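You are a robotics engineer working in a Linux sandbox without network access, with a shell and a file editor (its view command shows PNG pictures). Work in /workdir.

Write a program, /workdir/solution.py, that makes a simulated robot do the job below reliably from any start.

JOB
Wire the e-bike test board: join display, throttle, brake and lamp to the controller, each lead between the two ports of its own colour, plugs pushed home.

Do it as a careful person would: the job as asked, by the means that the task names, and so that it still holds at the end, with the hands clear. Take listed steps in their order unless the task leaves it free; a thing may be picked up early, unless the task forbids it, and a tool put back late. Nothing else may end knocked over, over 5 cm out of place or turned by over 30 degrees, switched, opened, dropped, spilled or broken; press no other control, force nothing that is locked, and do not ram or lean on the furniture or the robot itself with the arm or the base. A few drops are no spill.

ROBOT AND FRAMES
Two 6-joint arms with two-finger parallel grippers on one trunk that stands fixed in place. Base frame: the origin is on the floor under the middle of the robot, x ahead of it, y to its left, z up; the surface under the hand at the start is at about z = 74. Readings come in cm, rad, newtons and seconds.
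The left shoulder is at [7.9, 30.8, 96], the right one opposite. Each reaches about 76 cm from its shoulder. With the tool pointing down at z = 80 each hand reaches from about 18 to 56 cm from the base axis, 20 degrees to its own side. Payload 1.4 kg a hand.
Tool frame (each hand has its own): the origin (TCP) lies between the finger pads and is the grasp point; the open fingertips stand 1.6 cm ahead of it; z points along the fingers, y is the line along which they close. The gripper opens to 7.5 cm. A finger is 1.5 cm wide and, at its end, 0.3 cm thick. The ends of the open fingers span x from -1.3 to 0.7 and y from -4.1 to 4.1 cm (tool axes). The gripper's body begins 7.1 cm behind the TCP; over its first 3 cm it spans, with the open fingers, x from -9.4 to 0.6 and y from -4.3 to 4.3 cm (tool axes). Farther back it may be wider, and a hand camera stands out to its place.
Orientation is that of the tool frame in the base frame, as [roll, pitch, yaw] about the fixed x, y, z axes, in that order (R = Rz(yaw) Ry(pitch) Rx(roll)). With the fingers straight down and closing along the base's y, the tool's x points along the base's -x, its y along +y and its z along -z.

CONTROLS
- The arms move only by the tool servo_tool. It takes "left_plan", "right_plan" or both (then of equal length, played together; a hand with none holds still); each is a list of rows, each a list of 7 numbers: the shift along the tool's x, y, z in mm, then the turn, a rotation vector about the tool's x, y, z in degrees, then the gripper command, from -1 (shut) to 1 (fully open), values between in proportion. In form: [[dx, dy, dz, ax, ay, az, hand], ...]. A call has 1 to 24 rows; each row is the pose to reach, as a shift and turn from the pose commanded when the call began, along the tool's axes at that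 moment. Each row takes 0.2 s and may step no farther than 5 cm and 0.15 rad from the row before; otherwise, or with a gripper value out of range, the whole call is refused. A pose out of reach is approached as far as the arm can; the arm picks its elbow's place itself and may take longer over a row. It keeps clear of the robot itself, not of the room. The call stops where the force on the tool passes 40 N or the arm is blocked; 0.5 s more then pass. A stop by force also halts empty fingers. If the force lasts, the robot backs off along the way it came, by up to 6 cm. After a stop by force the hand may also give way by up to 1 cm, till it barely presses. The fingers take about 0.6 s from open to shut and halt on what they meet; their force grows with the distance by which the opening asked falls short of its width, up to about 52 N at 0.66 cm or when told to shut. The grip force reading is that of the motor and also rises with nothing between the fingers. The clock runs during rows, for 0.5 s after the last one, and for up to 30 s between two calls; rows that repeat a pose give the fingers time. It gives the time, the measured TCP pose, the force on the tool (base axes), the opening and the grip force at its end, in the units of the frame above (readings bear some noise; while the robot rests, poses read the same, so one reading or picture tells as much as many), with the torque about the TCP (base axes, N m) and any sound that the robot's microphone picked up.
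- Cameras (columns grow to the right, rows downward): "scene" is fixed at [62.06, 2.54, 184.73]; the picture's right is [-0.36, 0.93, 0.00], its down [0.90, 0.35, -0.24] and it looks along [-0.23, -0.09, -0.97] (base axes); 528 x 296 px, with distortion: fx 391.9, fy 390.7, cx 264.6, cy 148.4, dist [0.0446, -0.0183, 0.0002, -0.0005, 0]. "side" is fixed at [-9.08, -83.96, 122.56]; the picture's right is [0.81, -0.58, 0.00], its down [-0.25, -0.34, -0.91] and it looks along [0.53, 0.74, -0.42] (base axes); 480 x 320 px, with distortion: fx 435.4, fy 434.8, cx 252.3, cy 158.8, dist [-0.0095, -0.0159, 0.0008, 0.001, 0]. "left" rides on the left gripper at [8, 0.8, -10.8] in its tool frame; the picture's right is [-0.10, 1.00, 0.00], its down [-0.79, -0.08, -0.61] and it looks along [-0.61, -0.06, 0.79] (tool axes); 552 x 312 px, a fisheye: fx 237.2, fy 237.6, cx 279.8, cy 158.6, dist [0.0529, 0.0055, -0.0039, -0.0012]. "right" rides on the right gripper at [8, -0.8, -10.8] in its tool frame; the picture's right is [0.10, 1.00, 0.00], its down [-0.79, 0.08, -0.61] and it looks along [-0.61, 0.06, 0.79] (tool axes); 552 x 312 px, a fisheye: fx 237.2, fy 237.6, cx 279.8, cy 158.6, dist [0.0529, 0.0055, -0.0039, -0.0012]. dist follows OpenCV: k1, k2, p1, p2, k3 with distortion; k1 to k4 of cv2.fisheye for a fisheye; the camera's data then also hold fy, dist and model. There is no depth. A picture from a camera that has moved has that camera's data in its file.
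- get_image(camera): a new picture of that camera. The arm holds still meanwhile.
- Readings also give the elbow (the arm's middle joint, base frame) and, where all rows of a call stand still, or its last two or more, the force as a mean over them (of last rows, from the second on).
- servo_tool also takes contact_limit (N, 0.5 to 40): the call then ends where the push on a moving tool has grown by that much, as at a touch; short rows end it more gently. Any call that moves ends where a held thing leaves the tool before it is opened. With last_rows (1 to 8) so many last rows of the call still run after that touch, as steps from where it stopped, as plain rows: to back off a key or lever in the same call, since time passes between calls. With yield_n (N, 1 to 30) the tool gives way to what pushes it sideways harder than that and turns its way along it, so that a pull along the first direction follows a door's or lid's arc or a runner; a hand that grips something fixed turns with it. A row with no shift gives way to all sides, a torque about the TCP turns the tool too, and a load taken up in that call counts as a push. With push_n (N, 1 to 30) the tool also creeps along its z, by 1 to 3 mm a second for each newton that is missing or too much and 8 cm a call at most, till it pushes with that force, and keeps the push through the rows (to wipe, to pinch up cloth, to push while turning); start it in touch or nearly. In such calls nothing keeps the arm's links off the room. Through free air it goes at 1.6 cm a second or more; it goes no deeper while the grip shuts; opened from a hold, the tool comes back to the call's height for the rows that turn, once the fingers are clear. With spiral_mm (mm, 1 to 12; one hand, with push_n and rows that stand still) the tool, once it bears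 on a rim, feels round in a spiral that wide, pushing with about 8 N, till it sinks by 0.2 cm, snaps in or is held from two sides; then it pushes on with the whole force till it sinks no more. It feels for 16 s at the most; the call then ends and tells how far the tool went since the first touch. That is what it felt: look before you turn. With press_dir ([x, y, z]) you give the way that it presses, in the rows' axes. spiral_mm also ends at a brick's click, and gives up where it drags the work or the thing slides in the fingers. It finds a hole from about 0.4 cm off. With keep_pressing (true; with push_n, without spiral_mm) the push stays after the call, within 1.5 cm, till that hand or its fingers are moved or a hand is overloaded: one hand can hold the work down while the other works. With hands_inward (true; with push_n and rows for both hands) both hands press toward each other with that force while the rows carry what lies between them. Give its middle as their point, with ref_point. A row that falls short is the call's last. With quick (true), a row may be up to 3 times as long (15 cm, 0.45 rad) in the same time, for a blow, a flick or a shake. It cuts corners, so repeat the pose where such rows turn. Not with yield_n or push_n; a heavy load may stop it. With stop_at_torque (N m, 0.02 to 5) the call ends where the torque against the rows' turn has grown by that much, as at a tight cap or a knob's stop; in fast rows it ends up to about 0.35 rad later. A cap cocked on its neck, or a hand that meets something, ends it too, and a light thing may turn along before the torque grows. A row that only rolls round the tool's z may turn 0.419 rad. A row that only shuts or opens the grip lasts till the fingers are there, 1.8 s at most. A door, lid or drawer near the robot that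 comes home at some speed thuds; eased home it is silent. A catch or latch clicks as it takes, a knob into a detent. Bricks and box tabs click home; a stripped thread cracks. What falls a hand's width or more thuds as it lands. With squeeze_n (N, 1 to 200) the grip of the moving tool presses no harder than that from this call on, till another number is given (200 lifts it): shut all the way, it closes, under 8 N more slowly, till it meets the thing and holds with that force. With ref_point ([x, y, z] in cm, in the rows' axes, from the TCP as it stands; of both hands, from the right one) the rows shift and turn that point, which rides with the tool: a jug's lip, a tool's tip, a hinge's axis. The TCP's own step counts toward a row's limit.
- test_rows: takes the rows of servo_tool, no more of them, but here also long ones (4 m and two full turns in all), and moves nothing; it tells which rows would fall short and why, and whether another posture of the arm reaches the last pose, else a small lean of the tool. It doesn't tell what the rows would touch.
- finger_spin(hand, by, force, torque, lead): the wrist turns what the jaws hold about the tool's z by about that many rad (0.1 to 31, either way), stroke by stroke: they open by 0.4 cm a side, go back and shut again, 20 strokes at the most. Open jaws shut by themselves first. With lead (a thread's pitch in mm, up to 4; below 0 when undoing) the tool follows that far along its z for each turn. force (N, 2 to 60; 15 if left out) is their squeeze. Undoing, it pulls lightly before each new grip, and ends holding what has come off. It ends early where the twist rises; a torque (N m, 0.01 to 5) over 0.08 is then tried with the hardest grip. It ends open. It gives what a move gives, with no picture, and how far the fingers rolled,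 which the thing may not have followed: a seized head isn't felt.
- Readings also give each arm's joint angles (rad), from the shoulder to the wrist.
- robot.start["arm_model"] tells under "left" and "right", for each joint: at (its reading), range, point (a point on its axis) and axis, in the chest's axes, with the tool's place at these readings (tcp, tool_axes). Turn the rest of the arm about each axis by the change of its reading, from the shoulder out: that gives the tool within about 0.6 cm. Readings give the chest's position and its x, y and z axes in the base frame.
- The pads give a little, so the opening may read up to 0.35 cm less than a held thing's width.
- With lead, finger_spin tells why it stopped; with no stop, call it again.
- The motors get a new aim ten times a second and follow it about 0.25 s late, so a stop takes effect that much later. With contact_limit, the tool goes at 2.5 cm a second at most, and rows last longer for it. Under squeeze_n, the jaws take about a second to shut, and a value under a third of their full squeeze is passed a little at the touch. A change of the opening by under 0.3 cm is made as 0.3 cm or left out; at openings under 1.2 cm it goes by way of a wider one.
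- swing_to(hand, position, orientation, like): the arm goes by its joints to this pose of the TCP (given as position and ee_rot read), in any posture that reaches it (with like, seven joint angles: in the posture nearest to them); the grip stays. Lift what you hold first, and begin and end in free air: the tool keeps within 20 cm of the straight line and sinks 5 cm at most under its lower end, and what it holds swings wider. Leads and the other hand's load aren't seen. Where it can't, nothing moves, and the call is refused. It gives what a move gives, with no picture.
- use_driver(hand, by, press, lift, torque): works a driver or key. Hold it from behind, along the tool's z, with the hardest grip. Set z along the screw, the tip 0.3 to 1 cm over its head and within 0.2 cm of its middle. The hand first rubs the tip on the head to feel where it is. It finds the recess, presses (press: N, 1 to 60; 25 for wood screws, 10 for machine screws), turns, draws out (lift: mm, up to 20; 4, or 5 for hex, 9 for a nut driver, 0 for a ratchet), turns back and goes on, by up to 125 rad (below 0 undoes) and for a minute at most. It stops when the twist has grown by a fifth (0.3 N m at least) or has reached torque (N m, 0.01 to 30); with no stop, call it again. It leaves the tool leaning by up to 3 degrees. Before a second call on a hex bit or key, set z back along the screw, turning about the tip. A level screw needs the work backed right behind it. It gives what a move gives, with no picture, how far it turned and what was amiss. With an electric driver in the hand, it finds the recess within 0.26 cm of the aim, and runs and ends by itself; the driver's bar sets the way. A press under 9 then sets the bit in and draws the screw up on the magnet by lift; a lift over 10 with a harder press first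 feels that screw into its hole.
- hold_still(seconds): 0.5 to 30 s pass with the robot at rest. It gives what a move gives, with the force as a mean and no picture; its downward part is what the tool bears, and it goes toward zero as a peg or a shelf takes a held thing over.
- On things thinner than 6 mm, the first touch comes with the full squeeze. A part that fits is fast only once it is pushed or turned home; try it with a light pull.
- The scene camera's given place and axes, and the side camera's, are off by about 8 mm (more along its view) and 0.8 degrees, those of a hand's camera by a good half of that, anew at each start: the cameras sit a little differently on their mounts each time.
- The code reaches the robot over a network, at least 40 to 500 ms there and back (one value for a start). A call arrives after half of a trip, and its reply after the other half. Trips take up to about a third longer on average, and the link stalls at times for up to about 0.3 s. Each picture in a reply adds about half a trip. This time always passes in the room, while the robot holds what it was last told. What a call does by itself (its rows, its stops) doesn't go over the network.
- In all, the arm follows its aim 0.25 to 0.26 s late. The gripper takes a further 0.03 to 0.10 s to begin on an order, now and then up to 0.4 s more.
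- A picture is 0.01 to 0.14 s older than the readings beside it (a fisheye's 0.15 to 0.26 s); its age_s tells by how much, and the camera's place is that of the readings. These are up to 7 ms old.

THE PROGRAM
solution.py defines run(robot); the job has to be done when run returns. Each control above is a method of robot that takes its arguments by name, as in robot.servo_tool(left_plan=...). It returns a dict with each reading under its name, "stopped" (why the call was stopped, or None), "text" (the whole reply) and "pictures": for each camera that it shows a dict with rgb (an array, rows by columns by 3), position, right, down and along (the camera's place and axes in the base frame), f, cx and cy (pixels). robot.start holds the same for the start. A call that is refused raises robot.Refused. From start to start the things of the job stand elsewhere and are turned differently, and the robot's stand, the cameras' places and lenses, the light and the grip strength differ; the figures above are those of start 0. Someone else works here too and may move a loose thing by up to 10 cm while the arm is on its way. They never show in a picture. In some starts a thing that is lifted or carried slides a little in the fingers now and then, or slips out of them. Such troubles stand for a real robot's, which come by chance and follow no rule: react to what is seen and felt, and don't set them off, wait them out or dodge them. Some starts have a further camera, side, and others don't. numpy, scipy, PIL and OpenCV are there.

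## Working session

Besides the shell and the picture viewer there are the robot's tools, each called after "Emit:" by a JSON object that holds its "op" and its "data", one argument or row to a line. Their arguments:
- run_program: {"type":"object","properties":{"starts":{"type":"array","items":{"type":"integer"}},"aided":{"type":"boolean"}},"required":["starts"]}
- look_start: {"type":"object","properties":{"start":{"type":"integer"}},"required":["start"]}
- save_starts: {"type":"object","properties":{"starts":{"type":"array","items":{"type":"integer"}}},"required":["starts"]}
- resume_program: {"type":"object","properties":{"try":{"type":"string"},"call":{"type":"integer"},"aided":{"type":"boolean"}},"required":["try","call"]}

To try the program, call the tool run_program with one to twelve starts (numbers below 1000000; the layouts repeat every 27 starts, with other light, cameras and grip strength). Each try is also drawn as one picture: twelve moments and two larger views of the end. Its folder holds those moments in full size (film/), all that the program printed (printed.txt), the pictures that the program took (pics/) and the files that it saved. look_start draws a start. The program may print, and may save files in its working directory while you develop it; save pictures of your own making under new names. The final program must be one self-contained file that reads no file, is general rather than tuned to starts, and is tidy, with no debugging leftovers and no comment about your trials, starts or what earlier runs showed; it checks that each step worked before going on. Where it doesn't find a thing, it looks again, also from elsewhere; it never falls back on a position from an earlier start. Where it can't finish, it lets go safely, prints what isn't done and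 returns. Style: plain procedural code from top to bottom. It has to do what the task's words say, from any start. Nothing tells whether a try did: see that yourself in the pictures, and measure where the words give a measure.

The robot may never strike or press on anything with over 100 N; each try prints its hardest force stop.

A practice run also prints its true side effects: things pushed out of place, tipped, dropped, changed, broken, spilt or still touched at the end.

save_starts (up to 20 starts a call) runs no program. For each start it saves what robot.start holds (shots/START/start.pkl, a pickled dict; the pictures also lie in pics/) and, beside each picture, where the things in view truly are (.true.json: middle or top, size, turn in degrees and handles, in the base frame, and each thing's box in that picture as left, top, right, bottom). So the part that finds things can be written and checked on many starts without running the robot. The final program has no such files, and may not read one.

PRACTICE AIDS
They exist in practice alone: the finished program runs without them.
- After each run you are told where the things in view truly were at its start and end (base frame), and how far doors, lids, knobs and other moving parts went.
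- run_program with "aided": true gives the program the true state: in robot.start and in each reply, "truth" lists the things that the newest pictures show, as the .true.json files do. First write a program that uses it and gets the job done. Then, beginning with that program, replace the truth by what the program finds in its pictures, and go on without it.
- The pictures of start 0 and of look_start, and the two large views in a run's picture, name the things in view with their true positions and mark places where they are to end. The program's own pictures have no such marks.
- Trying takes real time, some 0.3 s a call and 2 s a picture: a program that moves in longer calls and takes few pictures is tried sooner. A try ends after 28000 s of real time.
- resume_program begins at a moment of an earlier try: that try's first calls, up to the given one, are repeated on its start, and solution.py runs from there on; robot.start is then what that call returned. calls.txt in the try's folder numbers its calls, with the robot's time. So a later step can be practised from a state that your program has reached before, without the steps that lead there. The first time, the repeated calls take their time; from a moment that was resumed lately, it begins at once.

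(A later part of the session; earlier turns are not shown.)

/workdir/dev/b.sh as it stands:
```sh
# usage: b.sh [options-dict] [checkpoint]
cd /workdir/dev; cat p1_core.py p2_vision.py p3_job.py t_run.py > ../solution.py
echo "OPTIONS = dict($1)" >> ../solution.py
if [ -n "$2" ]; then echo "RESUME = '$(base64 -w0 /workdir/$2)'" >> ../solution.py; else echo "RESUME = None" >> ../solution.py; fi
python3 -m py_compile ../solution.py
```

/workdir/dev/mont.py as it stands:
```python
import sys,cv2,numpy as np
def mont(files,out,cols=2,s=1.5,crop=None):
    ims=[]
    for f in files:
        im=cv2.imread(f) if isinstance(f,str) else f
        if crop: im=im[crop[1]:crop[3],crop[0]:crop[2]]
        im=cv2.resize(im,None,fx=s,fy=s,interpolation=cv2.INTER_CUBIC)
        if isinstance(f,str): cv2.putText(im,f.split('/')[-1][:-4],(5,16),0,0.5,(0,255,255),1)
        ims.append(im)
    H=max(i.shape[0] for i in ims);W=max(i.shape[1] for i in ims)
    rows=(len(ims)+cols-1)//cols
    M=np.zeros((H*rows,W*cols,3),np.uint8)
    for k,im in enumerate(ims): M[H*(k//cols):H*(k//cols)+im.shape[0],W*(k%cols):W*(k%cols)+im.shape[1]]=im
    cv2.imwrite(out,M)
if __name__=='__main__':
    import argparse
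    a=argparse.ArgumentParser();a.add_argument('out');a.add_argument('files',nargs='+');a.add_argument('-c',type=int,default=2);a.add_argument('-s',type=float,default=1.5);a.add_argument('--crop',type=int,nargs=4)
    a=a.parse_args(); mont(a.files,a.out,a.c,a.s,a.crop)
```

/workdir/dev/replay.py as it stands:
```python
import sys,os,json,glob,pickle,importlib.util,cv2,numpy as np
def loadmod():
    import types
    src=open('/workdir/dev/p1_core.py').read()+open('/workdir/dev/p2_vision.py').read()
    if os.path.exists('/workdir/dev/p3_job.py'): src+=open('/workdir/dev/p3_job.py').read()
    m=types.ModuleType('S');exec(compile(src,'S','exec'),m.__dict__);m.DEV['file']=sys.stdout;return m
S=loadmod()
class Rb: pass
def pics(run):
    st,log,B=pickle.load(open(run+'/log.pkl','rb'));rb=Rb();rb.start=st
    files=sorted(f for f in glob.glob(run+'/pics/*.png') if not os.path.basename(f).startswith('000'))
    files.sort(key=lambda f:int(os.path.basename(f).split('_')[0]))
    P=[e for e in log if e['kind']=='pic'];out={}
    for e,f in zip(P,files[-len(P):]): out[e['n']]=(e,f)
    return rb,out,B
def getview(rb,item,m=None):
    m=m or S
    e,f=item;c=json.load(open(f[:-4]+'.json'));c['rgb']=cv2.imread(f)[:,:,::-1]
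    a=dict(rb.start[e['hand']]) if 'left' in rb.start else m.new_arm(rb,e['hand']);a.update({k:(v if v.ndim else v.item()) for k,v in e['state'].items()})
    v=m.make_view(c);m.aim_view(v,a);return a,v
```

View /workdir/runs/030_start36/film.png

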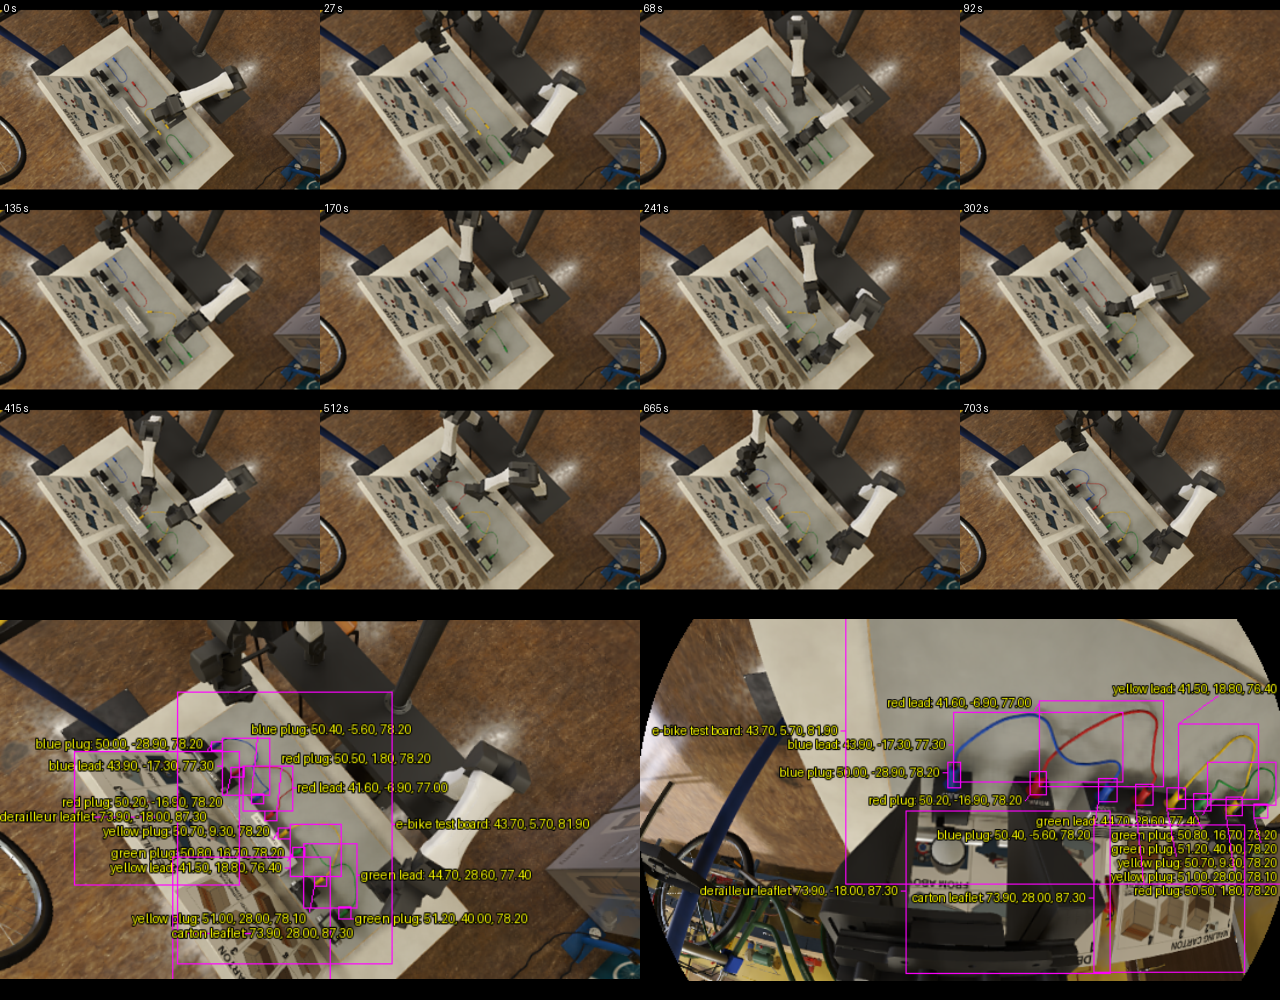

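Emit:
{"op": "run_program", "data": {
  "starts": [1003,2051,3777,4210,5566,6119,7345,8802,9431,12345,23456,34567]
}}

```text
start 1003: the program ran to its end; ended at 780 s after 485 calls; force stops 0; side effects: none; picture: runs/031_start1003/film.png
truly, at the start (base frame, cm): green lead middle [48.2, 29.9, 75.5]; green plug middle [51.4, 40.4, 75.9], turned 0.0 degrees; green plug middle [44.9, 40.3, 75.9], turned 0.0 degrees; yellow lead middle [48.2, 7.5, 75.5]; yellow plug middle [51.4, 17.9, 75.9], turned 0.0 degrees; yellow plug middle [44.9, 17.8, 75.9], turned 0.0 degrees; red lead middle [48.2, -8.5, 75.5]; red plug middle [51.5, -18.9, 75.9], turned -180.0 degrees; red plug middle [45.0, -18.9, 75.9], turned -180.0 degrees; blue lead middle [48.3, -31.0, 75.5]; blue plug middle [51.5, -41.4, 75.9], turned -180.0 degrees; blue plug middle [45.0, -41.4, 75.9], turned -180.0 degrees
truly, at the end (base frame, cm): green lead middle [48.1, 22.3, 77.3]; green plug middle [54.3, 10.6, 78.2], turned -91.0 degrees; green plug middle [54.2, 33.9, 78.2], turned -89.0 degrees; yellow lead middle [45.0, 12.5, 76.4]; yellow plug middle [54.3, 3.2, 78.2], turned -91.0 degrees; yellow plug middle [54.2, 21.9, 78.1], turned -88.0 degrees; red lead middle [46.2, -12.4, 77.6]; red plug middle [54.3, -4.3, 78.2], turned -89.0 degrees; red plug middle [54.3, -23.0, 78.2], turned 89.0 degrees; blue lead middle [48.0, -23.3, 77.2]; blue plug middle [54.3, -11.6, 78.2], turned -90.0 degrees; blue plug middle [54.3, -35.1, 78.2], turned -90.0 degrees; e-bike test board middle [47.4, -0.5, 81.9], turned -90.0 degrees; derailleur leaflet middle [78.9, -23.0, 87.3], turned -90.0 degrees; carton leaflet middle [78.9, 23.0, 87.3], turned -90.0 degrees
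All four leads are plugged in and home.

start 2051: the program ran to its end; ended at 864 s after 448 calls; force stops 0; side effects: none; picture: runs/031_start2051/film.png
truly, at the start (base frame, cm): green lead middle [43.2, 35.2, 75.5]; green plug middle [46.5, 45.6, 75.9], turned -1.0 degrees; green plug middle [40.0, 45.6, 75.9], turned -1.0 degrees; yellow lead middle [42.9, 12.7, 75.5]; yellow plug middle [46.3, 23.1, 75.9], turned -1.0 degrees; yellow plug middle [39.8, 23.1, 75.9], turned -1.0 degrees; red lead middle [42.7, -3.3, 75.5]; red plug middle [45.9, -13.7, 75.9], turned 179.0 degrees; red plug middle [39.4, -13.6, 75.9], turned 179.0 degrees; blue lead middle [42.5, -25.7, 75.5]; blue plug middle [45.6, -36.2, 75.9], turned 179.0 degrees; blue plug middle [39.1, -36.1, 75.9], turned 179.0 degrees; e-bike test board middle [42.1, 4.7, 81.9], turned -91.0 degrees
truly, at the end (base frame, cm): green lead middle [42.9, 27.7, 77.4]; green plug middle [49.0, 15.8, 78.2], turned -92.0 degrees; green plug middle [49.2, 39.1, 78.2], turned -90.0 degrees; yellow lead middle [39.6, 17.9, 76.5]; yellow plug middle [48.9, 8.4, 78.2], turned -92.0 degrees; yellow plug middle [49.1, 27.1, 78.1], turned -90.0 degrees; red lead middle [40.7, -7.2, 77.5]; red plug middle [48.8, 0.9, 78.2], turned -89.0 degrees; red plug middle [48.6, -17.8, 78.2], turned 88.0 degrees; blue lead middle [42.3, -18.0, 77.1]; blue plug middle [48.7, -6.4, 78.2], turned -90.0 degrees; blue plug middle [48.5, -29.9, 78.2], turned -89.0 degrees; e-bike test board middle [42.0, 4.7, 81.9], turned -91.0 degrees; carton leaflet middle [73.9, 28.0, 87.3], turned -90.0 degrees; derailleur leaflet middle [73.9, -18.0, 87.3], turned -90.0 degrees
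All four leads are plugged in and home.

start 3777: the program ran to its end; ended at 789 s after 451 calls; force stops 1, the hardest at 40 N; side effects: none; picture: runs/031_start3777/film.png
truly, at the start (base frame, cm): green lead middle [41.3, 35.6, 75.5]; green plug middle [44.2, 46.1, 75.9], turned 2.0 degrees; green plug middle [37.7, 45.9, 75.9], turned 2.0 degrees; yellow lead middle [41.9, 13.1, 75.5]; yellow plug middle [44.9, 23.6, 75.9], turned 2.0 degrees; yellow plug middle [38.4, 23.4, 75.9], turned 2.0 degrees; red lead middle [42.4, -2.8, 75.5]; red plug middle [46.0, -13.1, 75.9], turned -178.0 degrees; red plug middle [39.5, -13.3, 75.9], turned -178.0 degrees; blue lead middle [43.1, -25.3, 75.5]; blue plug middle [46.6, -35.6, 75.9], turned -178.0 degrees; blue plug middle [40.1, -35.8, 75.9], turned -178.0 degrees; e-bike test board middle [41.4, 5.1, 81.9], turned -88.0 degrees; carton leaflet middle [73.9, 28.0, 87.3], turned -90.0 degrees
truly, at the end (base frame, cm): green lead middle [41.5, 28.0, 77.3]; green plug middle [47.9, 16.5, 78.2], turned -89.0 degrees; green plug middle [47.2, 39.8, 78.2], turned -87.0 degrees; yellow lead middle [38.5, 18.2, 76.5]; yellow plug middle [48.1, 9.1, 78.2], turned -89.0 degrees; yellow plug middle [47.6, 27.8, 78.1], turned -87.0 degrees; red lead middle [40.4, -7.5, 77.6]; red plug middle [48.3, 1.6, 78.2], turned -87.0 degrees; red plug middle [48.9, -17.1, 78.2], turned -90.0 degrees; blue lead middle [42.6, -17.8, 77.3]; blue plug middle [48.6, -5.8, 78.2], turned -87.0 degrees; blue plug middle [49.2, -29.2, 78.2], turned -88.0 degrees; e-bike test board middle [41.4, 5.1, 81.9], turned -88.0 degrees; derailleur leaflet middle [73.9, -18.0, 87.3], turned -90.0 degrees
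All four leads are plugged in and home.

start 4210: the program ran to its end; ended at 628 s after 429 calls; force stops 0; side effects: none; picture: runs/031_start4210/film.png
truly, at the start (base frame, cm): green lead middle [45.6, 34.8, 75.5]; green plug middle [49.8, 44.9, 75.9], turned -5.0 degrees; green plug middle [43.3, 45.5, 75.9], turned -5.0 degrees; yellow lead middle [43.7, 12.4, 75.5]; yellow plug middle [47.8, 22.5, 75.9], turned -5.0 degrees; yellow plug middle [41.3, 23.0, 75.9], turned -5.0 degrees; red lead middle [42.3, -3.5, 75.5]; red plug middle [44.6, -14.1, 75.9], turned 175.0 degrees; red plug middle [38.1, -13.6, 75.9], turned 175.0 degrees; blue lead middle [40.3, -25.9, 75.5]; blue plug middle [42.6, -36.5, 75.9], turned 175.0 degrees; blue plug middle [36.2, -36.0, 75.9], turned 175.0 degrees; e-bike test board middle [42.2, 4.5, 81.9], turned -95.0 degrees
truly, at the end (base frame, cm): green lead middle [44.8, 27.3, 77.4]; green plug middle [50.0, 15.0, 78.2], turned -96.0 degrees; green plug middle [52.0, 38.3, 78.2], turned -94.0 degrees; yellow lead middle [40.9, 17.8, 76.4]; yellow plug middle [49.3, 7.6, 78.2], turned -95.0 degrees; yellow plug middle [50.9, 26.3, 78.1], turned -94.0 degrees; red lead middle [39.6, -7.8, 77.3]; red plug middle [48.7, 0.2, 78.2], turned -94.0 degrees; red plug middle [47.0, -18.4, 78.2], turned -96.0 degrees; blue lead middle [40.8, -18.3, 77.2]; blue plug middle [48.0, -7.1, 78.2], turned -94.0 degrees; blue plug middle [46.0, -30.5, 78.2], turned -93.0 degrees; carton leaflet middle [73.9, 28.0, 87.3], turned -90.0 degrees; e-bike test board middle [42.2, 4.5, 81.9], turned -95.0 degrees
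All four leads are plugged in and home.

start 5566: the program ran to its end; ended at 599 s after 423 calls; force stops 0; side effects: none; picture: runs/031_start5566/film.png
truly, at the start (base frame, cm): green lead middle [48.2, 29.9, 75.5]; green plug middle [51.4, 40.4, 75.9], turned 0.0 degrees; green plug middle [44.9, 40.3, 75.9], turned 0.0 degrees; yellow lead middle [48.2, 7.5, 75.5]; yellow plug middle [51.4, 17.9, 75.9], turned 0.0 degrees; yellow plug middle [44.9, 17.8, 75.9], turned 0.0 degrees; red lead middle [48.2, -8.5, 75.5]; red plug middle [51.5, -18.9, 75.9], turned -180.0 degrees; red plug middle [45.0, -18.9, 75.9], turned -180.0 degrees; blue lead middle [48.3, -31.0, 75.5]; blue plug middle [51.5, -41.4, 75.9], turned -180.0 degrees; blue plug middle [45.0, -41.4, 75.9], turned -180.0 degrees
truly, at the end (base frame, cm): green lead middle [48.0, 22.3, 77.4]; green plug middle [54.3, 10.6, 78.2], turned -91.0 degrees; green plug middle [54.2, 33.9, 78.2], turned -89.0 degrees; yellow lead middle [44.9, 12.6, 76.5]; yellow plug middle [54.3, 3.2, 78.2], turned -90.0 degrees; yellow plug middle [54.2, 21.9, 78.1], turned -89.0 degrees; red lead middle [46.6, -12.3, 77.4]; red plug middle [54.3, -4.3, 78.2], turned -89.0 degrees; red plug middle [54.3, -23.0, 78.2], turned 89.0 degrees; blue lead middle [47.9, -23.3, 77.1]; blue plug middle [54.3, -11.6, 78.2], turned -90.0 degrees; blue plug middle [54.3, -35.0, 78.2], turned -90.0 degrees; e-bike test board middle [47.4, -0.5, 81.9], turned -90.0 degrees; derailleur leaflet middle [78.9, -23.0, 87.3], turned -90.0 degrees; carton leaflet middle [78.9, 23.0, 87.3], turned -90.0 degrees
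All four leads are plugged in and home.

start 6119: the program ran to its end; ended at 3192 s after 1636 calls; force stops 3, the hardest at 40 N; side effects: none; picture: runs/031_start6119/film.png
truly, at the start (base frame, cm): green lead middle [38.9, 36.0, 75.5]; green plug middle [41.9, 46.5, 75.9], turned 1.0 degrees; green plug middle [35.4, 46.4, 75.9], turned 1.0 degrees; yellow lead middle [39.3, 13.6, 75.5]; yellow plug middle [42.4, 24.0, 75.9], turned 1.0 degrees; yellow plug middle [35.9, 23.9, 75.9], turned 1.0 degrees; red lead middle [39.7, -2.4, 75.5]; red plug middle [43.1, -12.7, 75.9], turned -179.0 degrees; red plug middle [36.6, -12.9, 75.9], turned -179.0 degrees; blue lead middle [40.2, -24.9, 75.5]; blue plug middle [43.6, -35.2, 75.9], turned -179.0 degrees; blue plug middle [37.1, -35.4, 75.9], turned -179.0 degrees; e-bike test board middle [38.8, 5.6, 81.9], turned -89.0 degrees; carton leaflet middle [68.9, 28.0, 87.3], turned -90.0 degrees
truly, at the end (base frame, cm): green lead middle [41.2, 27.6, 77.5]; green plug middle [45.4, 16.7, 78.2], turned -88.0 degrees; green plug middle [44.9, 40.1, 78.2], turned 91.0 degrees; yellow lead middle [36.0, 18.6, 76.6]; yellow plug middle [45.5, 9.4, 78.2], turned -90.0 degrees; yellow plug middle [45.2, 28.1, 78.2], turned -88.0 degrees; red lead middle [38.7, -2.7, 75.5]; red plug middle [46.3, -10.8, 75.9], turned -122.0 degrees; red plug middle [42.2, -11.1, 75.9], turned -136.0 degrees; blue lead middle [40.7, -25.0, 75.5]; blue plug middle [43.1, -35.5, 75.9], turned -180.0 degrees; blue plug middle [40.2, -35.0, 75.9], turned -166.0 degrees; e-bike test board middle [38.7, 5.5, 81.9], turned -89.0 degrees; carton leaflet middle [68.9, 28.0, 87.3], turned -90.0 degrees;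 derailleur leaflet middle [68.9, -18.0, 87.3], turned -90.0 degrees
Not done: the brake's lead is not home at the controller and the brake.
Not done: the lamp's lead is not home at the controller and the lamp.

start 7345: the program ran to its end; ended at 668 s after 439 calls; force stops 1, the hardest at 40 N; side effects: none; picture: runs/031_start7345/film.png
truly, at the start (base frame, cm): green lead middle [46.9, 30.6, 75.5]; green plug middle [50.2, 41.0, 75.9], turned 0.0 degrees; green plug middle [43.7, 41.1, 75.9], turned 0.0 degrees; yellow lead middle [46.7, 8.2, 75.5]; yellow plug middle [50.0, 18.5, 75.9], turned 0.0 degrees; yellow plug middle [43.5, 18.6, 75.9], turned 0.0 degrees; red lead middle [46.6, -7.8, 75.5]; red plug middle [49.8, -18.2, 75.9], turned 180.0 degrees; red plug middle [43.3, -18.2, 75.9], turned 180.0 degrees; blue lead middle [46.5, -30.3, 75.5]; blue plug middle [49.6, -40.7, 75.9], turned 180.0 degrees; blue plug middle [43.1, -40.7, 75.9], turned 180.0 degrees
truly, at the end (base frame, cm): green lead middle [46.7, 23.1, 77.4]; green plug middle [52.8, 11.2, 78.2], turned -91.0 degrees; green plug middle [53.0, 34.6, 78.2], turned -89.0 degrees; yellow lead middle [43.5, 13.3, 76.5]; yellow plug middle [52.8, 3.8, 78.2], turned -91.0 degrees; yellow plug middle [52.9, 22.6, 78.1], turned -88.0 degrees; red lead middle [44.5, -11.8, 77.6]; red plug middle [52.7, -3.6, 78.2], turned -90.0 degrees; red plug middle [52.6, -22.4, 78.2], turned 89.0 degrees; blue lead middle [46.3, -22.6, 77.2]; blue plug middle [52.6, -11.0, 78.2], turned -90.0 degrees; blue plug middle [52.5, -34.4, 78.2], turned -90.0 degrees; carton leaflet middle [73.9, 23.0, 87.3], turned -90.0 degrees; derailleur leaflet middle [73.9, -23.0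, 87.3], turned -90.0 degrees; e-bike test board middle [45.9, 0.2, 81.9], turned -90.0 degrees
All four leads are plugged in and home.

start 8802: the program ran to its end; ended at 741 s after 429 calls; force stops 0; side effects: none; picture: runs/031_start8802/film.png
truly, at the start (base frame, cm): green lead middle [43.8, 20.1, 75.5]; green plug middle [47.3, 30.4, 75.9], turned -1.0 degrees; green plug middle [40.8, 30.6, 75.9], turned -1.0 degrees; yellow lead middle [43.2, -2.3, 75.5]; yellow plug middle [46.7, 8.0, 75.9], turned -1.0 degrees; yellow plug middle [40.2, 8.1, 75.9], turned -1.0 degrees; red lead middle [42.8, -18.3, 75.5]; red plug middle [45.8, -28.8, 75.9], turned 179.0 degrees; red plug middle [39.3, -28.6, 75.9], turned 179.0 degrees; blue lead middle [42.3, -40.8, 75.5]; blue plug middle [45.2, -51.3, 75.9], turned 179.0 degrees; blue plug middle [38.7, -51.1, 75.9], turned 179.0 degrees; e-bike test board middle [42.3, -10.3, 81.9], turned -91.0 degrees; derailleur leaflet middle [73.9, -33.0, 87.3], turned -90.0 degrees
truly, at the end (base frame, cm): green lead middle [43.4, 12.6, 77.4]; green plug middle [49.4, 0.6, 78.2], turned -92.0 degrees; green plug middle [50.0, 24.0, 78.2], turned -91.0 degrees; yellow lead middle [40.1, 2.8, 76.4]; yellow plug middle [49.2, -6.8, 78.2], turned -92.0 degrees; yellow plug middle [49.6, 11.9, 78.1], turned -89.0 degrees; red lead middle [40.5, -22.1, 77.5]; red plug middle [49.0, -14.2, 78.2], turned -90.0 degrees; red plug middle [48.5, -33.0, 78.2], turned 87.0 degrees; blue lead middle [42.2, -33.1, 77.2]; blue plug middle [48.8, -21.6, 78.2], turned -91.0 degrees; blue plug middle [48.2, -45.0, 78.2], turned -91.0 degrees; e-bike test board middle [42.2, -10.3, 81.9], turned -91.0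 degrees; carton leaflet middle [73.9, 13.0, 87.3], turned -90.0 degrees; derailleur leaflet middle [73.9, -33.0, 87.3], turned -90.0 degrees
All four leads are plugged in and home.

start 9431: the program ran to its end; ended at 641 s after 443 calls; force stops 0; side effects: none; picture: runs/031_start9431/film.png
truly, at the start (base frame, cm): green lead middle [43.0, 21.2, 75.5]; green plug middle [46.1, 31.7, 75.9], turned 1.0 degrees; green plug middle [39.6, 31.6, 75.9], turned 1.0 degrees; yellow lead middle [43.2, -1.3, 75.5]; yellow plug middle [46.4, 9.2, 75.9], turned 1.0 degrees; yellow plug middle [39.9, 9.1, 75.9], turned 1.0 degrees; red lead middle [43.5, -17.3, 75.5]; red plug middle [46.8, -27.6, 75.9], turned -179.0 degrees; red plug middle [40.3, -27.7, 75.9], turned -179.0 degrees; blue lead middle [43.7, -39.7, 75.5]; blue plug middle [47.1, -50.1, 75.9], turned -179.0 degrees; blue plug middle [40.6, -50.2, 75.9], turned -179.0 degrees; e-bike test board middle [42.6, -9.3, 81.9], turned -89.0 degrees; derailleur leaflet middle [73.9, -33.0, 87.3], turned -90.0 degrees
truly, at the end (base frame, cm): green lead middle [42.8, 13.6, 77.5]; green plug middle [49.3, 2.0, 78.2], turned -90.0 degrees; green plug middle [49.0, 25.3, 78.2], turned -89.0 degrees; yellow lead middle [40.0, 3.8, 76.4]; yellow plug middle [49.4, -5.4, 78.2], turned -91.0 degrees; yellow plug middle [49.1, 13.3, 78.1], turned -87.0 degrees; red lead middle [41.4, -21.1, 77.6]; red plug middle [49.5, -12.9, 78.2], turned -89.0 degrees; red plug middle [49.7, -31.7, 78.2], turned 90.0 degrees; blue lead middle [43.3, -31.9, 77.2]; blue plug middle [49.5, -20.3, 78.2], turned -89.0 degrees; blue plug middle [49.8, -43.7, 78.2], turned -90.0 degrees; e-bike test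 board middle [42.5, -9.3, 81.9], turned -89.0 degrees; derailleur leaflet middle [73.9, -33.0, 87.3], turned -90.0 degrees; carton leaflet middle [73.9, 13.0, 87.3], turned -90.0 degrees
All four leads are plugged in and home.

start 12345: the program ran to its end; ended at 718 s after 472 calls; force stops 0; side effects: none; picture: runs/031_start12345/film.png
truly, at the start (base frame, cm): green lead middle [47.8, 35.6, 75.5]; green plug middle [50.9, 46.0, 75.9], turned 1.0 degrees; green plug middle [44.4, 45.9, 75.9], turned 1.0 degrees; yellow lead middle [48.1, 13.1, 75.5]; yellow plug middle [51.2, 23.6, 75.9], turned 1.0 degrees; yellow plug middle [44.7, 23.5, 75.9], turned 1.0 degrees; red lead middle [48.4, -2.9, 75.5]; red plug middle [51.8, -13.2, 75.9], turned -179.0 degrees; red plug middle [45.3, -13.3, 75.9], turned -179.0 degrees; blue lead middle [48.7, -25.3, 75.5]; blue plug middle [52.1, -35.7, 75.9], turned -179.0 degrees; blue plug middle [45.6, -35.8, 75.9], turned -179.0 degrees; e-bike test board middle [47.5, 5.1, 81.9], turned -89.0 degrees
truly, at the end (base frame, cm): green lead middle [47.7, 28.0, 77.4]; green plug middle [54.1, 16.4, 78.2], turned -90.0 degrees; green plug middle [53.8, 39.7, 78.2], turned -88.0 degrees; yellow lead middle [44.8, 18.2, 76.4]; yellow plug middle [54.2, 9.0, 78.2], turned -90.0 degrees; yellow plug middle [53.9, 27.7, 78.1], turned -88.0 degrees; red lead middle [46.6, -6.6, 77.6]; red plug middle [54.4, 1.5, 78.2], turned -88.0 degrees; red plug middle [54.6, -17.3, 78.2], turned 90.0 degrees; blue lead middle [48.4, -17.4, 77.1]; blue plug middle [54.5, -5.9, 78.2], turned -89.0 degrees; blue plug middle [54.8, -29.3, 78.2], turned -88.0 degrees; e-bike test board middle [47.4, 5.1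, 81.9], turned -89.0 degrees; derailleur leaflet middle [78.9, -18.0, 87.3], turned -90.0 degrees; carton leaflet middle [78.9, 28.0, 87.3], turned -90.0 degrees
All four leads are plugged in and home.

start 23456: the program ran to its end; ended at 670 s after 430 calls; force stops 0; side effects: none; picture: runs/031_start23456/film.png
truly, at the start (base frame, cm): green lead middle [38.8, 30.2, 75.5]; green plug middle [41.9, 40.6, 75.9], turned 1.0 degrees; green plug middle [35.4, 40.5, 75.9], turned 1.0 degrees; yellow lead middle [39.1, 7.7, 75.5]; yellow plug middle [42.3, 18.1, 75.9], turned 1.0 degrees; yellow plug middle [35.8, 18.1, 75.9], turned 1.0 degrees; red lead middle [39.4, -8.3, 75.5]; red plug middle [42.8, -18.6, 75.9], turned -179.0 degrees; red plug middle [36.3, -18.7, 75.9], turned -179.0 degrees; blue lead middle [39.7, -30.7, 75.5]; blue plug middle [43.1, -41.1, 75.9], turned -179.0 degrees; blue plug middle [36.6, -41.2, 75.9], turned -179.0 degrees; e-bike test board middle [38.5, -0.3, 81.9], turned -89.0 degrees; derailleur leaflet middle [68.9, -23.0, 87.3], turned -90.0 degrees
truly, at the end (base frame, cm): green lead middle [38.7, 22.6, 77.4]; green plug middle [45.2, 11.0, 78.2], turned -90.0 degrees; green plug middle [44.8, 34.3, 78.2], turned -88.0 degrees; yellow lead middle [35.8, 12.8, 76.4]; yellow plug middle [45.3, 3.6, 78.2], turned -90.0 degrees; yellow plug middle [45.0, 22.3, 78.1], turned -87.0 degrees; red lead middle [37.5, -12.2, 77.6]; red plug middle [45.4, -3.9, 78.2], turned -89.0 degrees; red plug middle [45.7, -22.6, 78.2], turned 90.0 degrees; blue lead middle [39.4, -22.9, 77.2]; blue plug middle [45.5, -11.3, 78.2], turned -89.0 degrees; blue plug middle [45.8, -34.7, 78.2], turned -90.0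 degrees; e-bike test board middle [38.5, -0.3, 81.9], turned -89.0 degrees; derailleur leaflet middle [68.9, -23.0, 87.3], turned -90.0 degrees; carton leaflet middle [68.9, 23.0, 87.3], turned -90.0 degrees
All four leads are plugged in and home.

start 34567: the program ran to its end; ended at 784 s after 488 calls; force stops 1, the hardest at 40 N; side effects: none; picture: runs/031_start34567/film.png
truly, at the start (base frame, cm): green lead middle [43.2, 25.7, 75.5]; green plug middle [46.3, 36.1, 75.9], turned 0.0 degrees; green plug middle [39.8, 36.1, 75.9], turned 0.0 degrees; yellow lead middle [43.2, 3.2, 75.5]; yellow plug middle [46.4, 13.6, 75.9], turned 0.0 degrees; yellow plug middle [39.9, 13.6, 75.9], turned 0.0 degrees; red lead middle [43.3, -12.8, 75.5]; red plug middle [46.6, -23.1, 75.9], turned -180.0 degrees; red plug middle [40.1, -23.1, 75.9], turned -180.0 degrees; blue lead middle [43.4, -35.2, 75.5]; blue plug middle [46.7, -45.6, 75.9], turned -180.0 degrees; blue plug middle [40.2, -45.6, 75.9], turned -180.0 degrees; e-bike test board middle [42.5, -4.8, 81.9], turned -90.0 degrees
truly, at the end (base frame, cm): green lead middle [42.8, 18.2, 77.4]; green plug middle [49.0, 6.4, 78.2], turned -91.0 degrees; green plug middle [49.1, 29.7, 78.2], turned -89.0 degrees; yellow lead middle [39.7, 8.3, 76.4]; yellow plug middle [48.9, -1.0, 78.2], turned -91.0 degrees; yellow plug middle [49.0, 17.7, 78.1], turned -88.0 degrees; red lead middle [40.9, -16.5, 77.6]; red plug middle [48.9, -8.5, 78.2], turned -90.0 degrees; red plug middle [48.8, -27.2, 78.2], turned 89.0 degrees; blue lead middle [42.5, -27.3, 77.2]; blue plug middle [48.9, -15.8, 78.2], turned -90.0 degrees; blue plug middle [48.7, -39.2, 78.3], turned -96.0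 degrees; e-bike test board middle [42.0, -4.7, 81.9], turned -90.0 degrees; derailleur leaflet middle [73.9, -28.0, 87.3], turned -90.0 degrees; carton leaflet middle [73.9, 18.0, 87.3], turned -90.0 degrees
All four leads are plugged in and home.
```

View /workdir/runs/031_start6119/film.png

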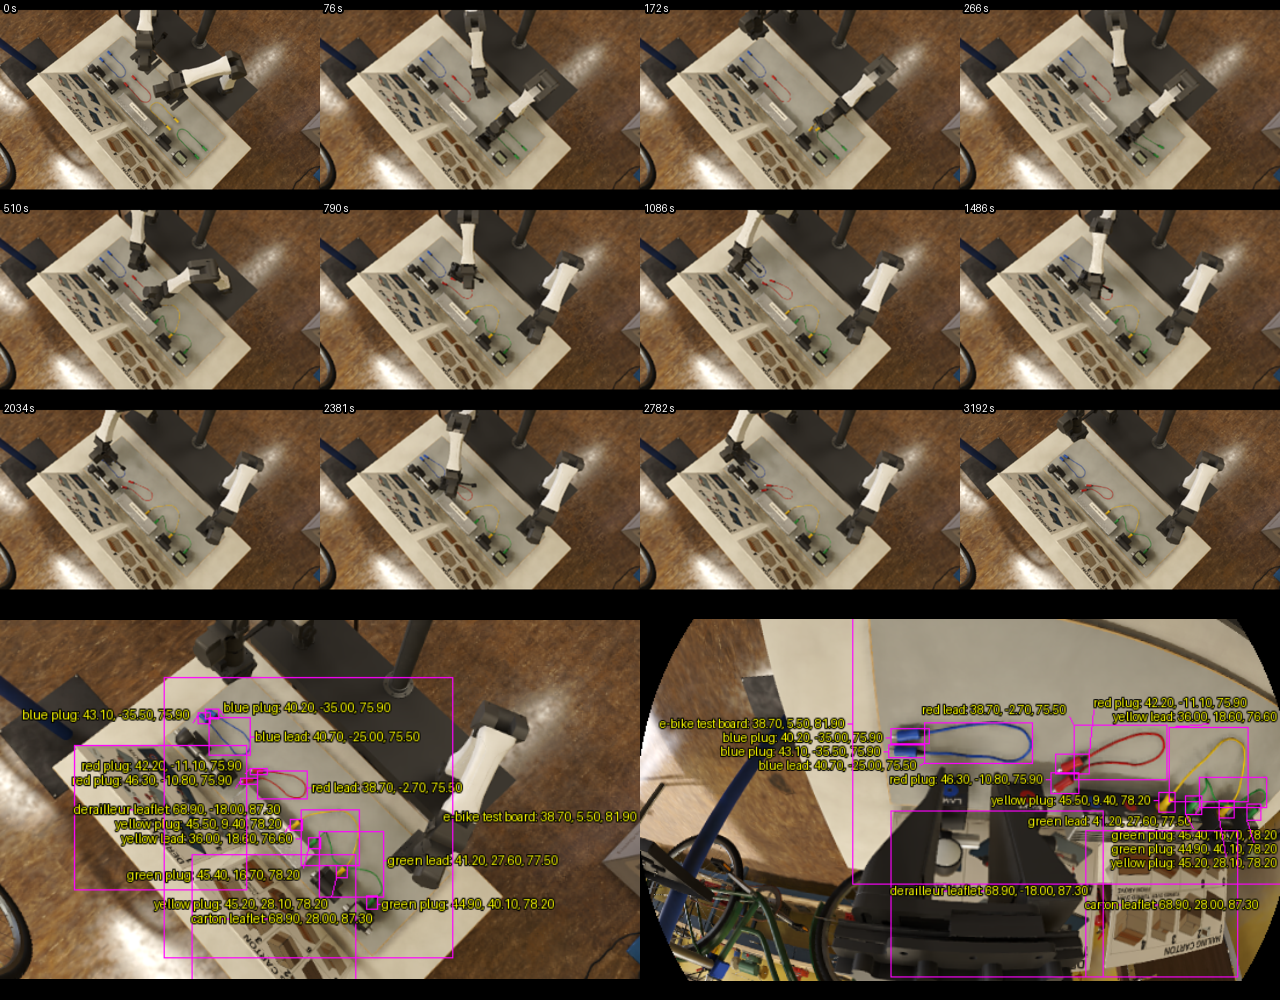

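```bash
cd /workdir && ls runs/031_start6119/pics | grep png | wc -l; ls runs/031_start6119/pics | grep png | head -20 | tr '\n' ' '; cat dev/show.py; cat dev/q.sh; cat dev/f.sh; cat dev/s.sh
```

```text
399
000_left.png 000_right.png 000_scene.png 000_side.png 005_right.png 007_right.png 010_right.png 015_left.png 017_left.png 019_left.png 022_left.png 027_left.png 030_left.png 032_left.png 038_left.png 040_right.png 044_left.png 046_left.png 050_left.png 055_left.png # usage: show.py run n1 n2 ... [-c cols] [-s scale] [-crop l t r b]
import sys,subprocess
from replay import *
a=sys.argv[1:]; run=glob.glob('/workdir/runs/'+a[0]+'*')[0]; rb,P,B=pics(run)
ns=[]; i=1
while i<len(a) and not a[i].startswith('-'): ns.append(int(a[i])); i+=1
ks=np.array(sorted(P))
fs=[P[ks[np.abs(ks-n).argmin()]][1] for n in ns]
print([(int(ks[np.abs(ks-n).argmin()]),os.path.basename(f)) for n,f in zip(ns,fs)])
subprocess.run(['python3','/workdir/dev/mont.py','/workdir/v/a.png']+fs+a[i:])
# usage: q.sh run_start [from] [to]   only the attempts that were not plain successes
sh /workdir/dev/s.sh $1 $2 $3 | sed 's/take (\([^[]*\)) \[/take \1 [/g; s/\[((\[[^]]*\]), (\([^)]*\)))\]/\1/g; s/closed \([0-9.]*\) \[[^]]*\]/closed \1/g; s/ 0.75\]/]/g; s/, 0. \]/]/g; s/in port \([0-9]\) \[\([0-9]*\). \([^ ]*\)[^]]*\]/in\1 \2 \3/g; s/\[\([0-9]*\) [0-9]*\] /#\1 /g; s/=== PORT/P/; s/PUSHED [0-9] force/F/g; s/snapped //g; s/  */ /g' | grep -v "^#[0-9]* P [0-9] None #[0-9]* take [^#]*#[0-9]* closed [^#]*#[0-9]* F [0-9]* True [^#]*#[0-9]* in[0-9] [0-9]* -\?0.\(0[0-9]\?\)\? *$" | cut -c1-${4:-420}
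# usage: f.sh run a b [exclude]
awk -v a=$2 -v b=$3 '{n=substr($1,2)+0} n>=a&&n<=b' /workdir/runs/$1*/notes.txt | grep -v "${4:-cand\|locate\|grip tilt}" | sed 's/np.float64//g; s/array//g; s/  */ /g' | cut -c1-175
# usage: s.sh run_start [from] [to]   short story of a run
awk -v a=${2:-0} -v b=${3:-99999} '{n=substr($1,2)+0} n>=a&&n<=b' /workdir/runs/$1/notes.txt | grep "PUSHED\|PULLED\|in port\|plan\|drag\|NOT\|FELL\|TEXT\|NONE\|REFUSED\|refused\|closed\|take \|PORT" | grep -v "heard: snap'\]" | sed 's/np.float64//g; s/array//g; s/  */ /g; s/ TRUE.*//; s/(the readings.*//; s/; the commanded.*//; s/approached as far as the arm can//; s/tip z.*//' | cut -c1-${4:-125} | awk '{ if ($3=="===") printf "\n"; printf "%s ", $0 } END {print ""}'
```

```bash
cd /workdir && sh dev/b.sh "tries=4" && cd runs/031_start6119/pics && python3 - <<'EOF'
import glob
fs = sorted(glob.glob('*_right.png'), key=lambda f: int(f.split('_')[0]))
print(' '.join(f.split('_')[0] for f in fs[:70]))
EOF
cat /workdir/dev/mont.py | head -30
```

```text
000 005 007 010 040 077 090 141 178 263 318 366 410 412 414 422 424 426 433 436 438 445 455 457 459 466 468 471 478 480 482 489 498 500 502 509 512 514 521 523 525 532 535 537 544 546 548 555 564 566 568 575 577 579 587 589 591 598 607 609 611 618 620 622 629 631 634 641 643 645
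import sys,cv2,numpy as np
def mont(files,out,cols=2,s=1.5,crop=None):
    ims=[]
    for f in files:
        im=cv2.imread(f) if isinstance(f,str) else f
        if crop: im=im[crop[1]:crop[3],crop[0]:crop[2]]
        im=cv2.resize(im,None,fx=s,fy=s,interpolation=cv2.INTER_CUBIC)
        if isinstance(f,str): cv2.putText(im,f.split('/')[-1][:-4],(5,16),0,0.5,(0,255,255),1)
        ims.append(im)
    H=max(i.shape[0] for i in ims);W=max(i.shape[1] for i in ims)
    rows=(len(ims)+cols-1)//cols
    M=np.zeros((H*rows,W*cols,3),np.uint8)
    for k,im in enumerate(ims): M[H*(k//cols):H*(k//cols)+im.shape[0],W*(k%cols):W*(k%cols)+im.shape[1]]=im
    cv2.imwrite(out,M)
if __name__=='__main__':
    import argparse
    a=argparse.ArgumentParser();a.add_argument('out');a.add_argument('files',nargs='+');a.add_argument('-c',type=int,default=2);a.add_argument('-s',type=float,default=1.5);a.add_argument('--crop',type=int,nargs=4)
    a=a.parse_args(); mont(a.files,a.out,a.c,a.s,a.crop)
```

Emit:
{"op": "run_program", "data": {
  "starts": [6119],
  "aided": true
}}

```text
start 6119: the program ran to its end; ended at 600 s after 371 calls; force stops 5, the hardest at 40 N; side effects: none; picture: runs/032_start6119/film.png
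truly, at the start (base frame, cm): green lead middle [38.9, 36.0, 75.5]; green plug middle [41.9, 46.5, 75.9], turned 1.0 degrees; green plug middle [35.4, 46.4, 75.9], turned 1.0 degrees; yellow lead middle [39.3, 13.6, 75.5]; yellow plug middle [42.4, 24.0, 75.9], turned 1.0 degrees; yellow plug middle [35.9, 23.9, 75.9], turned 1.0 degrees; red lead middle [39.7, -2.4, 75.5]; red plug middle [43.1, -12.7, 75.9], turned -179.0 degrees; red plug middle [36.6, -12.9, 75.9], turned -179.0 degrees; blue lead middle [40.2, -24.9, 75.5]; blue plug middle [43.6, -35.2, 75.9], turned -179.0 degrees; blue plug middle [37.1, -35.4, 75.9], turned -179.0 degrees; e-bike test board middle [38.8, 5.6, 81.9], turned -89.0 degrees; carton leaflet middle [68.9, 28.0, 87.3], turned -90.0 degrees
truly, at the end (base frame, cm): green lead middle [39.4, 27.3, 77.7]; green plug middle [45.4, 16.8, 78.2], turned -90.0 degrees; green plug middle [44.9, 40.1, 78.2], turned 92.0 degrees; yellow lead middle [36.0, 18.5, 76.5]; yellow plug middle [45.5, 9.3, 78.1], turned -87.0 degrees; yellow plug middle [45.1, 28.1, 78.2], turned -88.0 degrees; red lead middle [39.3, -2.6, 75.5]; red plug middle [43.8, -13.0, 75.9], turned -163.0 degrees; red plug middle [36.6, -12.9, 75.9], turned -179.0 degrees; blue lead middle [40.1, -24.9, 75.5]; blue plug middle [43.6, -35.2, 75.9], turned -179.0 degrees; blue plug middle [37.1, -35.4, 75.9], turned -179.0 degrees; e-bike test board middle [38.8, 5.5, 81.9], turned -89.0 degrees; derailleur leaflet middle [68.9, -18.0, 87.3], turned -90.0 degrees; carton leaflet middle [68.9, 28.0, 87.3], turned -90.0 degrees
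FAILED 3
plugged [6, 5, 7, 4]
```

```bash
cd /workdir && sh dev/f.sh 032_start6119 0 24 "cand" | head -30; sh dev/q.sh 032_start6119 0 9999 700; grep -h "tips" runs/029_*/notes.txt runs/028_*/notes.txt | sed 's/np.float64//g; s/  */ /g' | cut -c1-120 | head -30
```

```text
[0 0] [38.75 5.56 75.2 ]
[4 6] tips [223.75 124.5 326.5 135.5 ] [ 8.72 -0.56 -13.07] [0.18]
[6 8] board 11 8 [36.23 5.8 75.3 0.02] 0.21003017970220128
[6 8] locate 8 shift [-0.38 -0.04 -0.51] [ 0.03 -1.92 0.07] res 0.18
[8 11] locate 7 shift [0.3 0.21 0.11] [-0.18 -0.1 -0.05] res 0.16
[12 18] tips [223.88 133.5 308.62 117.5 ] [ 9.92 2.19 -16.08] [0.72]
[14 21] tips [223.75 133.75 340.5 124.5 ] [ 7.6 0.62 -11.33] [0.03]
[16 23] board 10 8 [39.68 6.05 75.09 0.05] 0.3300170440027159
[16 23] locate 8 shift [-0.36 -0.01 -0.39] [ 0.05 -1.5 0.02] res 0.17
[18 26] locate 7 shift [-0.23 0.32 0.04] [ 0.08 -0.47 -0.04] res 0.13
[20 31] === PORT 6 None
[22 34] locate 7 shift [-0.05 -0.07 0.02] [-0.32 -0.36 -0.05] res 0.20
[22 34] fit [-2.59 18.43 0.86] 90.2 pitch -0.2 73 9.0
[22 34] fit [ 4.03 18.42 0.78] 89.9 pitch -0.1 62 8.7
[22 34] fit [ 4.06 -18.27 0.77] -88.9 pitch -0.0 28 5.7
[22 34] fit [ -2.53 -18.09 0.77] -89.8 pitch -0.0 28 5.3
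[22 34] fit [-2.59 18.43 0.86] 90.2 pitch -0.2 73 9.0
[22 34] fit [ 4.03 18.42 0.78] 89.9 pitch -0.1 62 8.7
[22 34] fit [ 4.15 41.01 0.68] 88.8 pitch -0.0 40 7.0
[22 34] fit [-2.44 40.91 0.69] 90.3 pitch 0.0 43 6.8
[22 34] fit [ 3.96 -40.36 0.75] -80.0 pitch 0.0 0 0.0
[22 34] fit [ -2.54 -40.42 0.78] -86.9 pitch 0.0 15 4.0
[24 40] locate 2 shift [ 0.47 -0.47 0.02] [-1.01 -0.72 0.19] res 0.18
[24 40] fit [-2.57 18.2 1. ] 89.0 pitch -1.9 90 6.9
[24 40] fit [-2.57 18.2 1. ] 89.0 pitch -1.9 90 6.9
[24 40] fit [ 3.79 18.14 1.02] 87.9 pitch -1.4 80 6.8
[24 40] fit [ 3.8 18.15 1.02] 88.0 pitch -1.3 80 6.8
[24 40] fit [-22.64 32.83 0.58] -61.8 pitch -0.0 22 3.3
[24 40] fit [-22.64 32.81 0.58] -62.1 pitch -0.0 21 3.2
[24 40] fit [-22.64 32.81 0.58] -62.1 pitch -0.0 21 3.2

#20 P 6 None #24 take 43, (-12.0) [-2.51 18.44] [0.02, 1. ] #28 closed 1.28 #62 TEXT ['heard: snap', 'stopped in row 4 (left hand): the arm was blocked #63 F 24 True depth 0.67 #71 in6 22 0.15 
#71 P 4 ready #76 take 43, (0.0) [ 3.52 19.2] [0.96, 0.27] #80 closed 1.28 
#83 P 5 None #88 take 43, (0.0) [ 4.11 40.98] [0., 1., 0.] #92 closed 1.4 #98 TEXT ['stopped in row 4 (right hand): the force on the tool passed its limit at 40 N #108 TEXT ['stopped in row 4 (right hand): the force on the tool passed its limit at 40 N #147 TEXT ['heard: snap', 'stopped in row 5 (left hand): the arm was blocked #148 F 27 True depth 1.14 #156 in5 32 -0.05 
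#205 P 4 None #209 take 43, (-0.0) [1.25 3.92] [ 0.77, -0.64] #212 TEXT ['stopped in row 4 (left hand): the force on the tool passed its limit at 40 N 
#213 P 4 None #219 take 43, (-0.0) [1.25 3.92] [ 0.77, -0.64] #223 closed 1.4 #229 TEXT ['stopped in row 4 (right hand): the force on the tool passed its limit at 40 N #239 TEXT ['stopped in row 4 (right hand): the force on the tool passed its limit at 40 N #279 TEXT ['stopped in row 5 (left hand): the arm was blocked #280 F 27 False depth 0.54 #281 PULLED [ 0.39 -0.16 0.05] [10.7 -2.3 -7.6] #290 in4 29 0.21 
#290 P 4 0.21407511527851408 #318 TEXT ['stopped in row 4 (left hand): the arm was blocked #319 F 27 False depth 0.39 #320 PULLED [0.42 0.04 0.17] [ 6.7 -0.4 -7.1] #329 in4 26 0.13 
#330 P 3 None #334 take 43, (20.0) [ 4.14 -18.43] [ 0.03, -1. ] #338 closed 0.48 
#340 P 3 None #345 take 43, (12.0) [ 4.4 -18.65] [ 0.24, -0.97] #349 closed 0.52 
#351 P 3 None #356 take 43, (8.0) [ 4.63 -18.73] [ 0.27, -0.96] #360 closed 0.48 
#362 P 3 None #365 drag [ 3.97 -15.69] (12, 0) [-4.25 -1.93 0. ] 
[4 6] tips [221.25 121.5 345. 133.75] [ 7.01 -0.96 -10.55] [0.1]
[12 20] tips [224.5 137.75 339. 127.25] [ 7.91 0.67 -11.42] [0.06]
[4 6] tips [222.75 129.25 333.75 140. ] [ 8.26 -0.75 -11.73] [0.1]
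[12 18] tips [223.12 136.5 336.5 126.75] [ 7.91 0.83 -11.57] [0.01]
[4 5] tips [204.25 131. 332.25 142.25] [ 7.3 -0.06 -9.88] [0.06]
[12 17] tips [218. 130.5 334.5 118.75] [ 7.31 1.01 -11.45] [0.11]
[4 6] tips [221.75 124. 340.38 135.5 ] [ 7.46 -0.85 -11.07] [0.09]
[12 20] tips [213.5 130.75 334.25 119.25] [ 7.04 1.14 -10.98] [0.06]
[6 8] tips [223.5 129.75 344.75 140.25] [ 7.51 -1.06 -10.56] [0.02]
[14 22] tips [222.12 137. 333. 126.5 ] [ 8.07 1. -11.86] [0.07]
[4 5] tips [215.25 125. 337.5 135.75] [ 7.3 -0.55 -10.64] [0.05]
[12 19] tips [219.5 143.5 345.5 131.75] [ 7.41 0.63 -10.01] [0.07]
[4 6] tips [221.25 121.5 345. 133.75] [ 7.01 -0.96 -10.55] [0.1]
[12 20] tips [224.5 137.75 339. 127.25] [ 7.91 0.67 -11.42] [0.06]
[6 7] tips [217. 123. 338.75 133.25] [ 7.19 -0.61 -10.81] [0.01]
[16 21] tips [223.5 138.5 310.5 126.25] [ 10.2 2.18 -15.47] [0.39]
[18 24] tips [223.38 138.75 337.25 129. ] [ 8. 0.82 -11.48] [0.02]
[4 6] tips [221.75 124.25 340.38 135.5 ] [ 7.47 -0.85 -11.07] [0.07]
[12 20] tips [213.62 131. 333.88 119.75] [ 7.09 1.15 -11.03] [0.05]
[4 5] tips [228.25 127.75 352.12 138.5 ] [ 7.23 -1.4 -10.32] [0.]
[12 18] tips [222.12 137. 338.25 127.25] [ 7.78 0.79 -11.23] [0.]
[6 8] tips [223.5 129.75 344.75 140.25] [ 7.51 -1.06 -10.56] [0.02]
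[14 22] tips [222.12 137. 332.88 126.75] [ 8.09 1.01 -11.87] [0.06]
[6 8] tips [223.75 134.25 335.62 144.25] [ 8.45 -0.88 -11.47] [0.05]
[16 23] tips [222.38 136.5 337.25 126.75] [ 7.83 0.8 -11.41] [0.01]
```

```bash
cd /workdir/dev && python3 show.py 032_start6119 4 12 14 -c 3 -s 2.2 --crop 180 85 385 200; python3 - <<'EOF'
import cv2
a=cv2.imread('/workdir/v/a.png'); cv2.imwrite('/workdir/v/tips6119.png',a); print(a.shape)
EOF
```

```text
[(4, '005_right.png'), (12, '015_left.png'), (14, '017_left.png')]
(253, 1353, 3)
```

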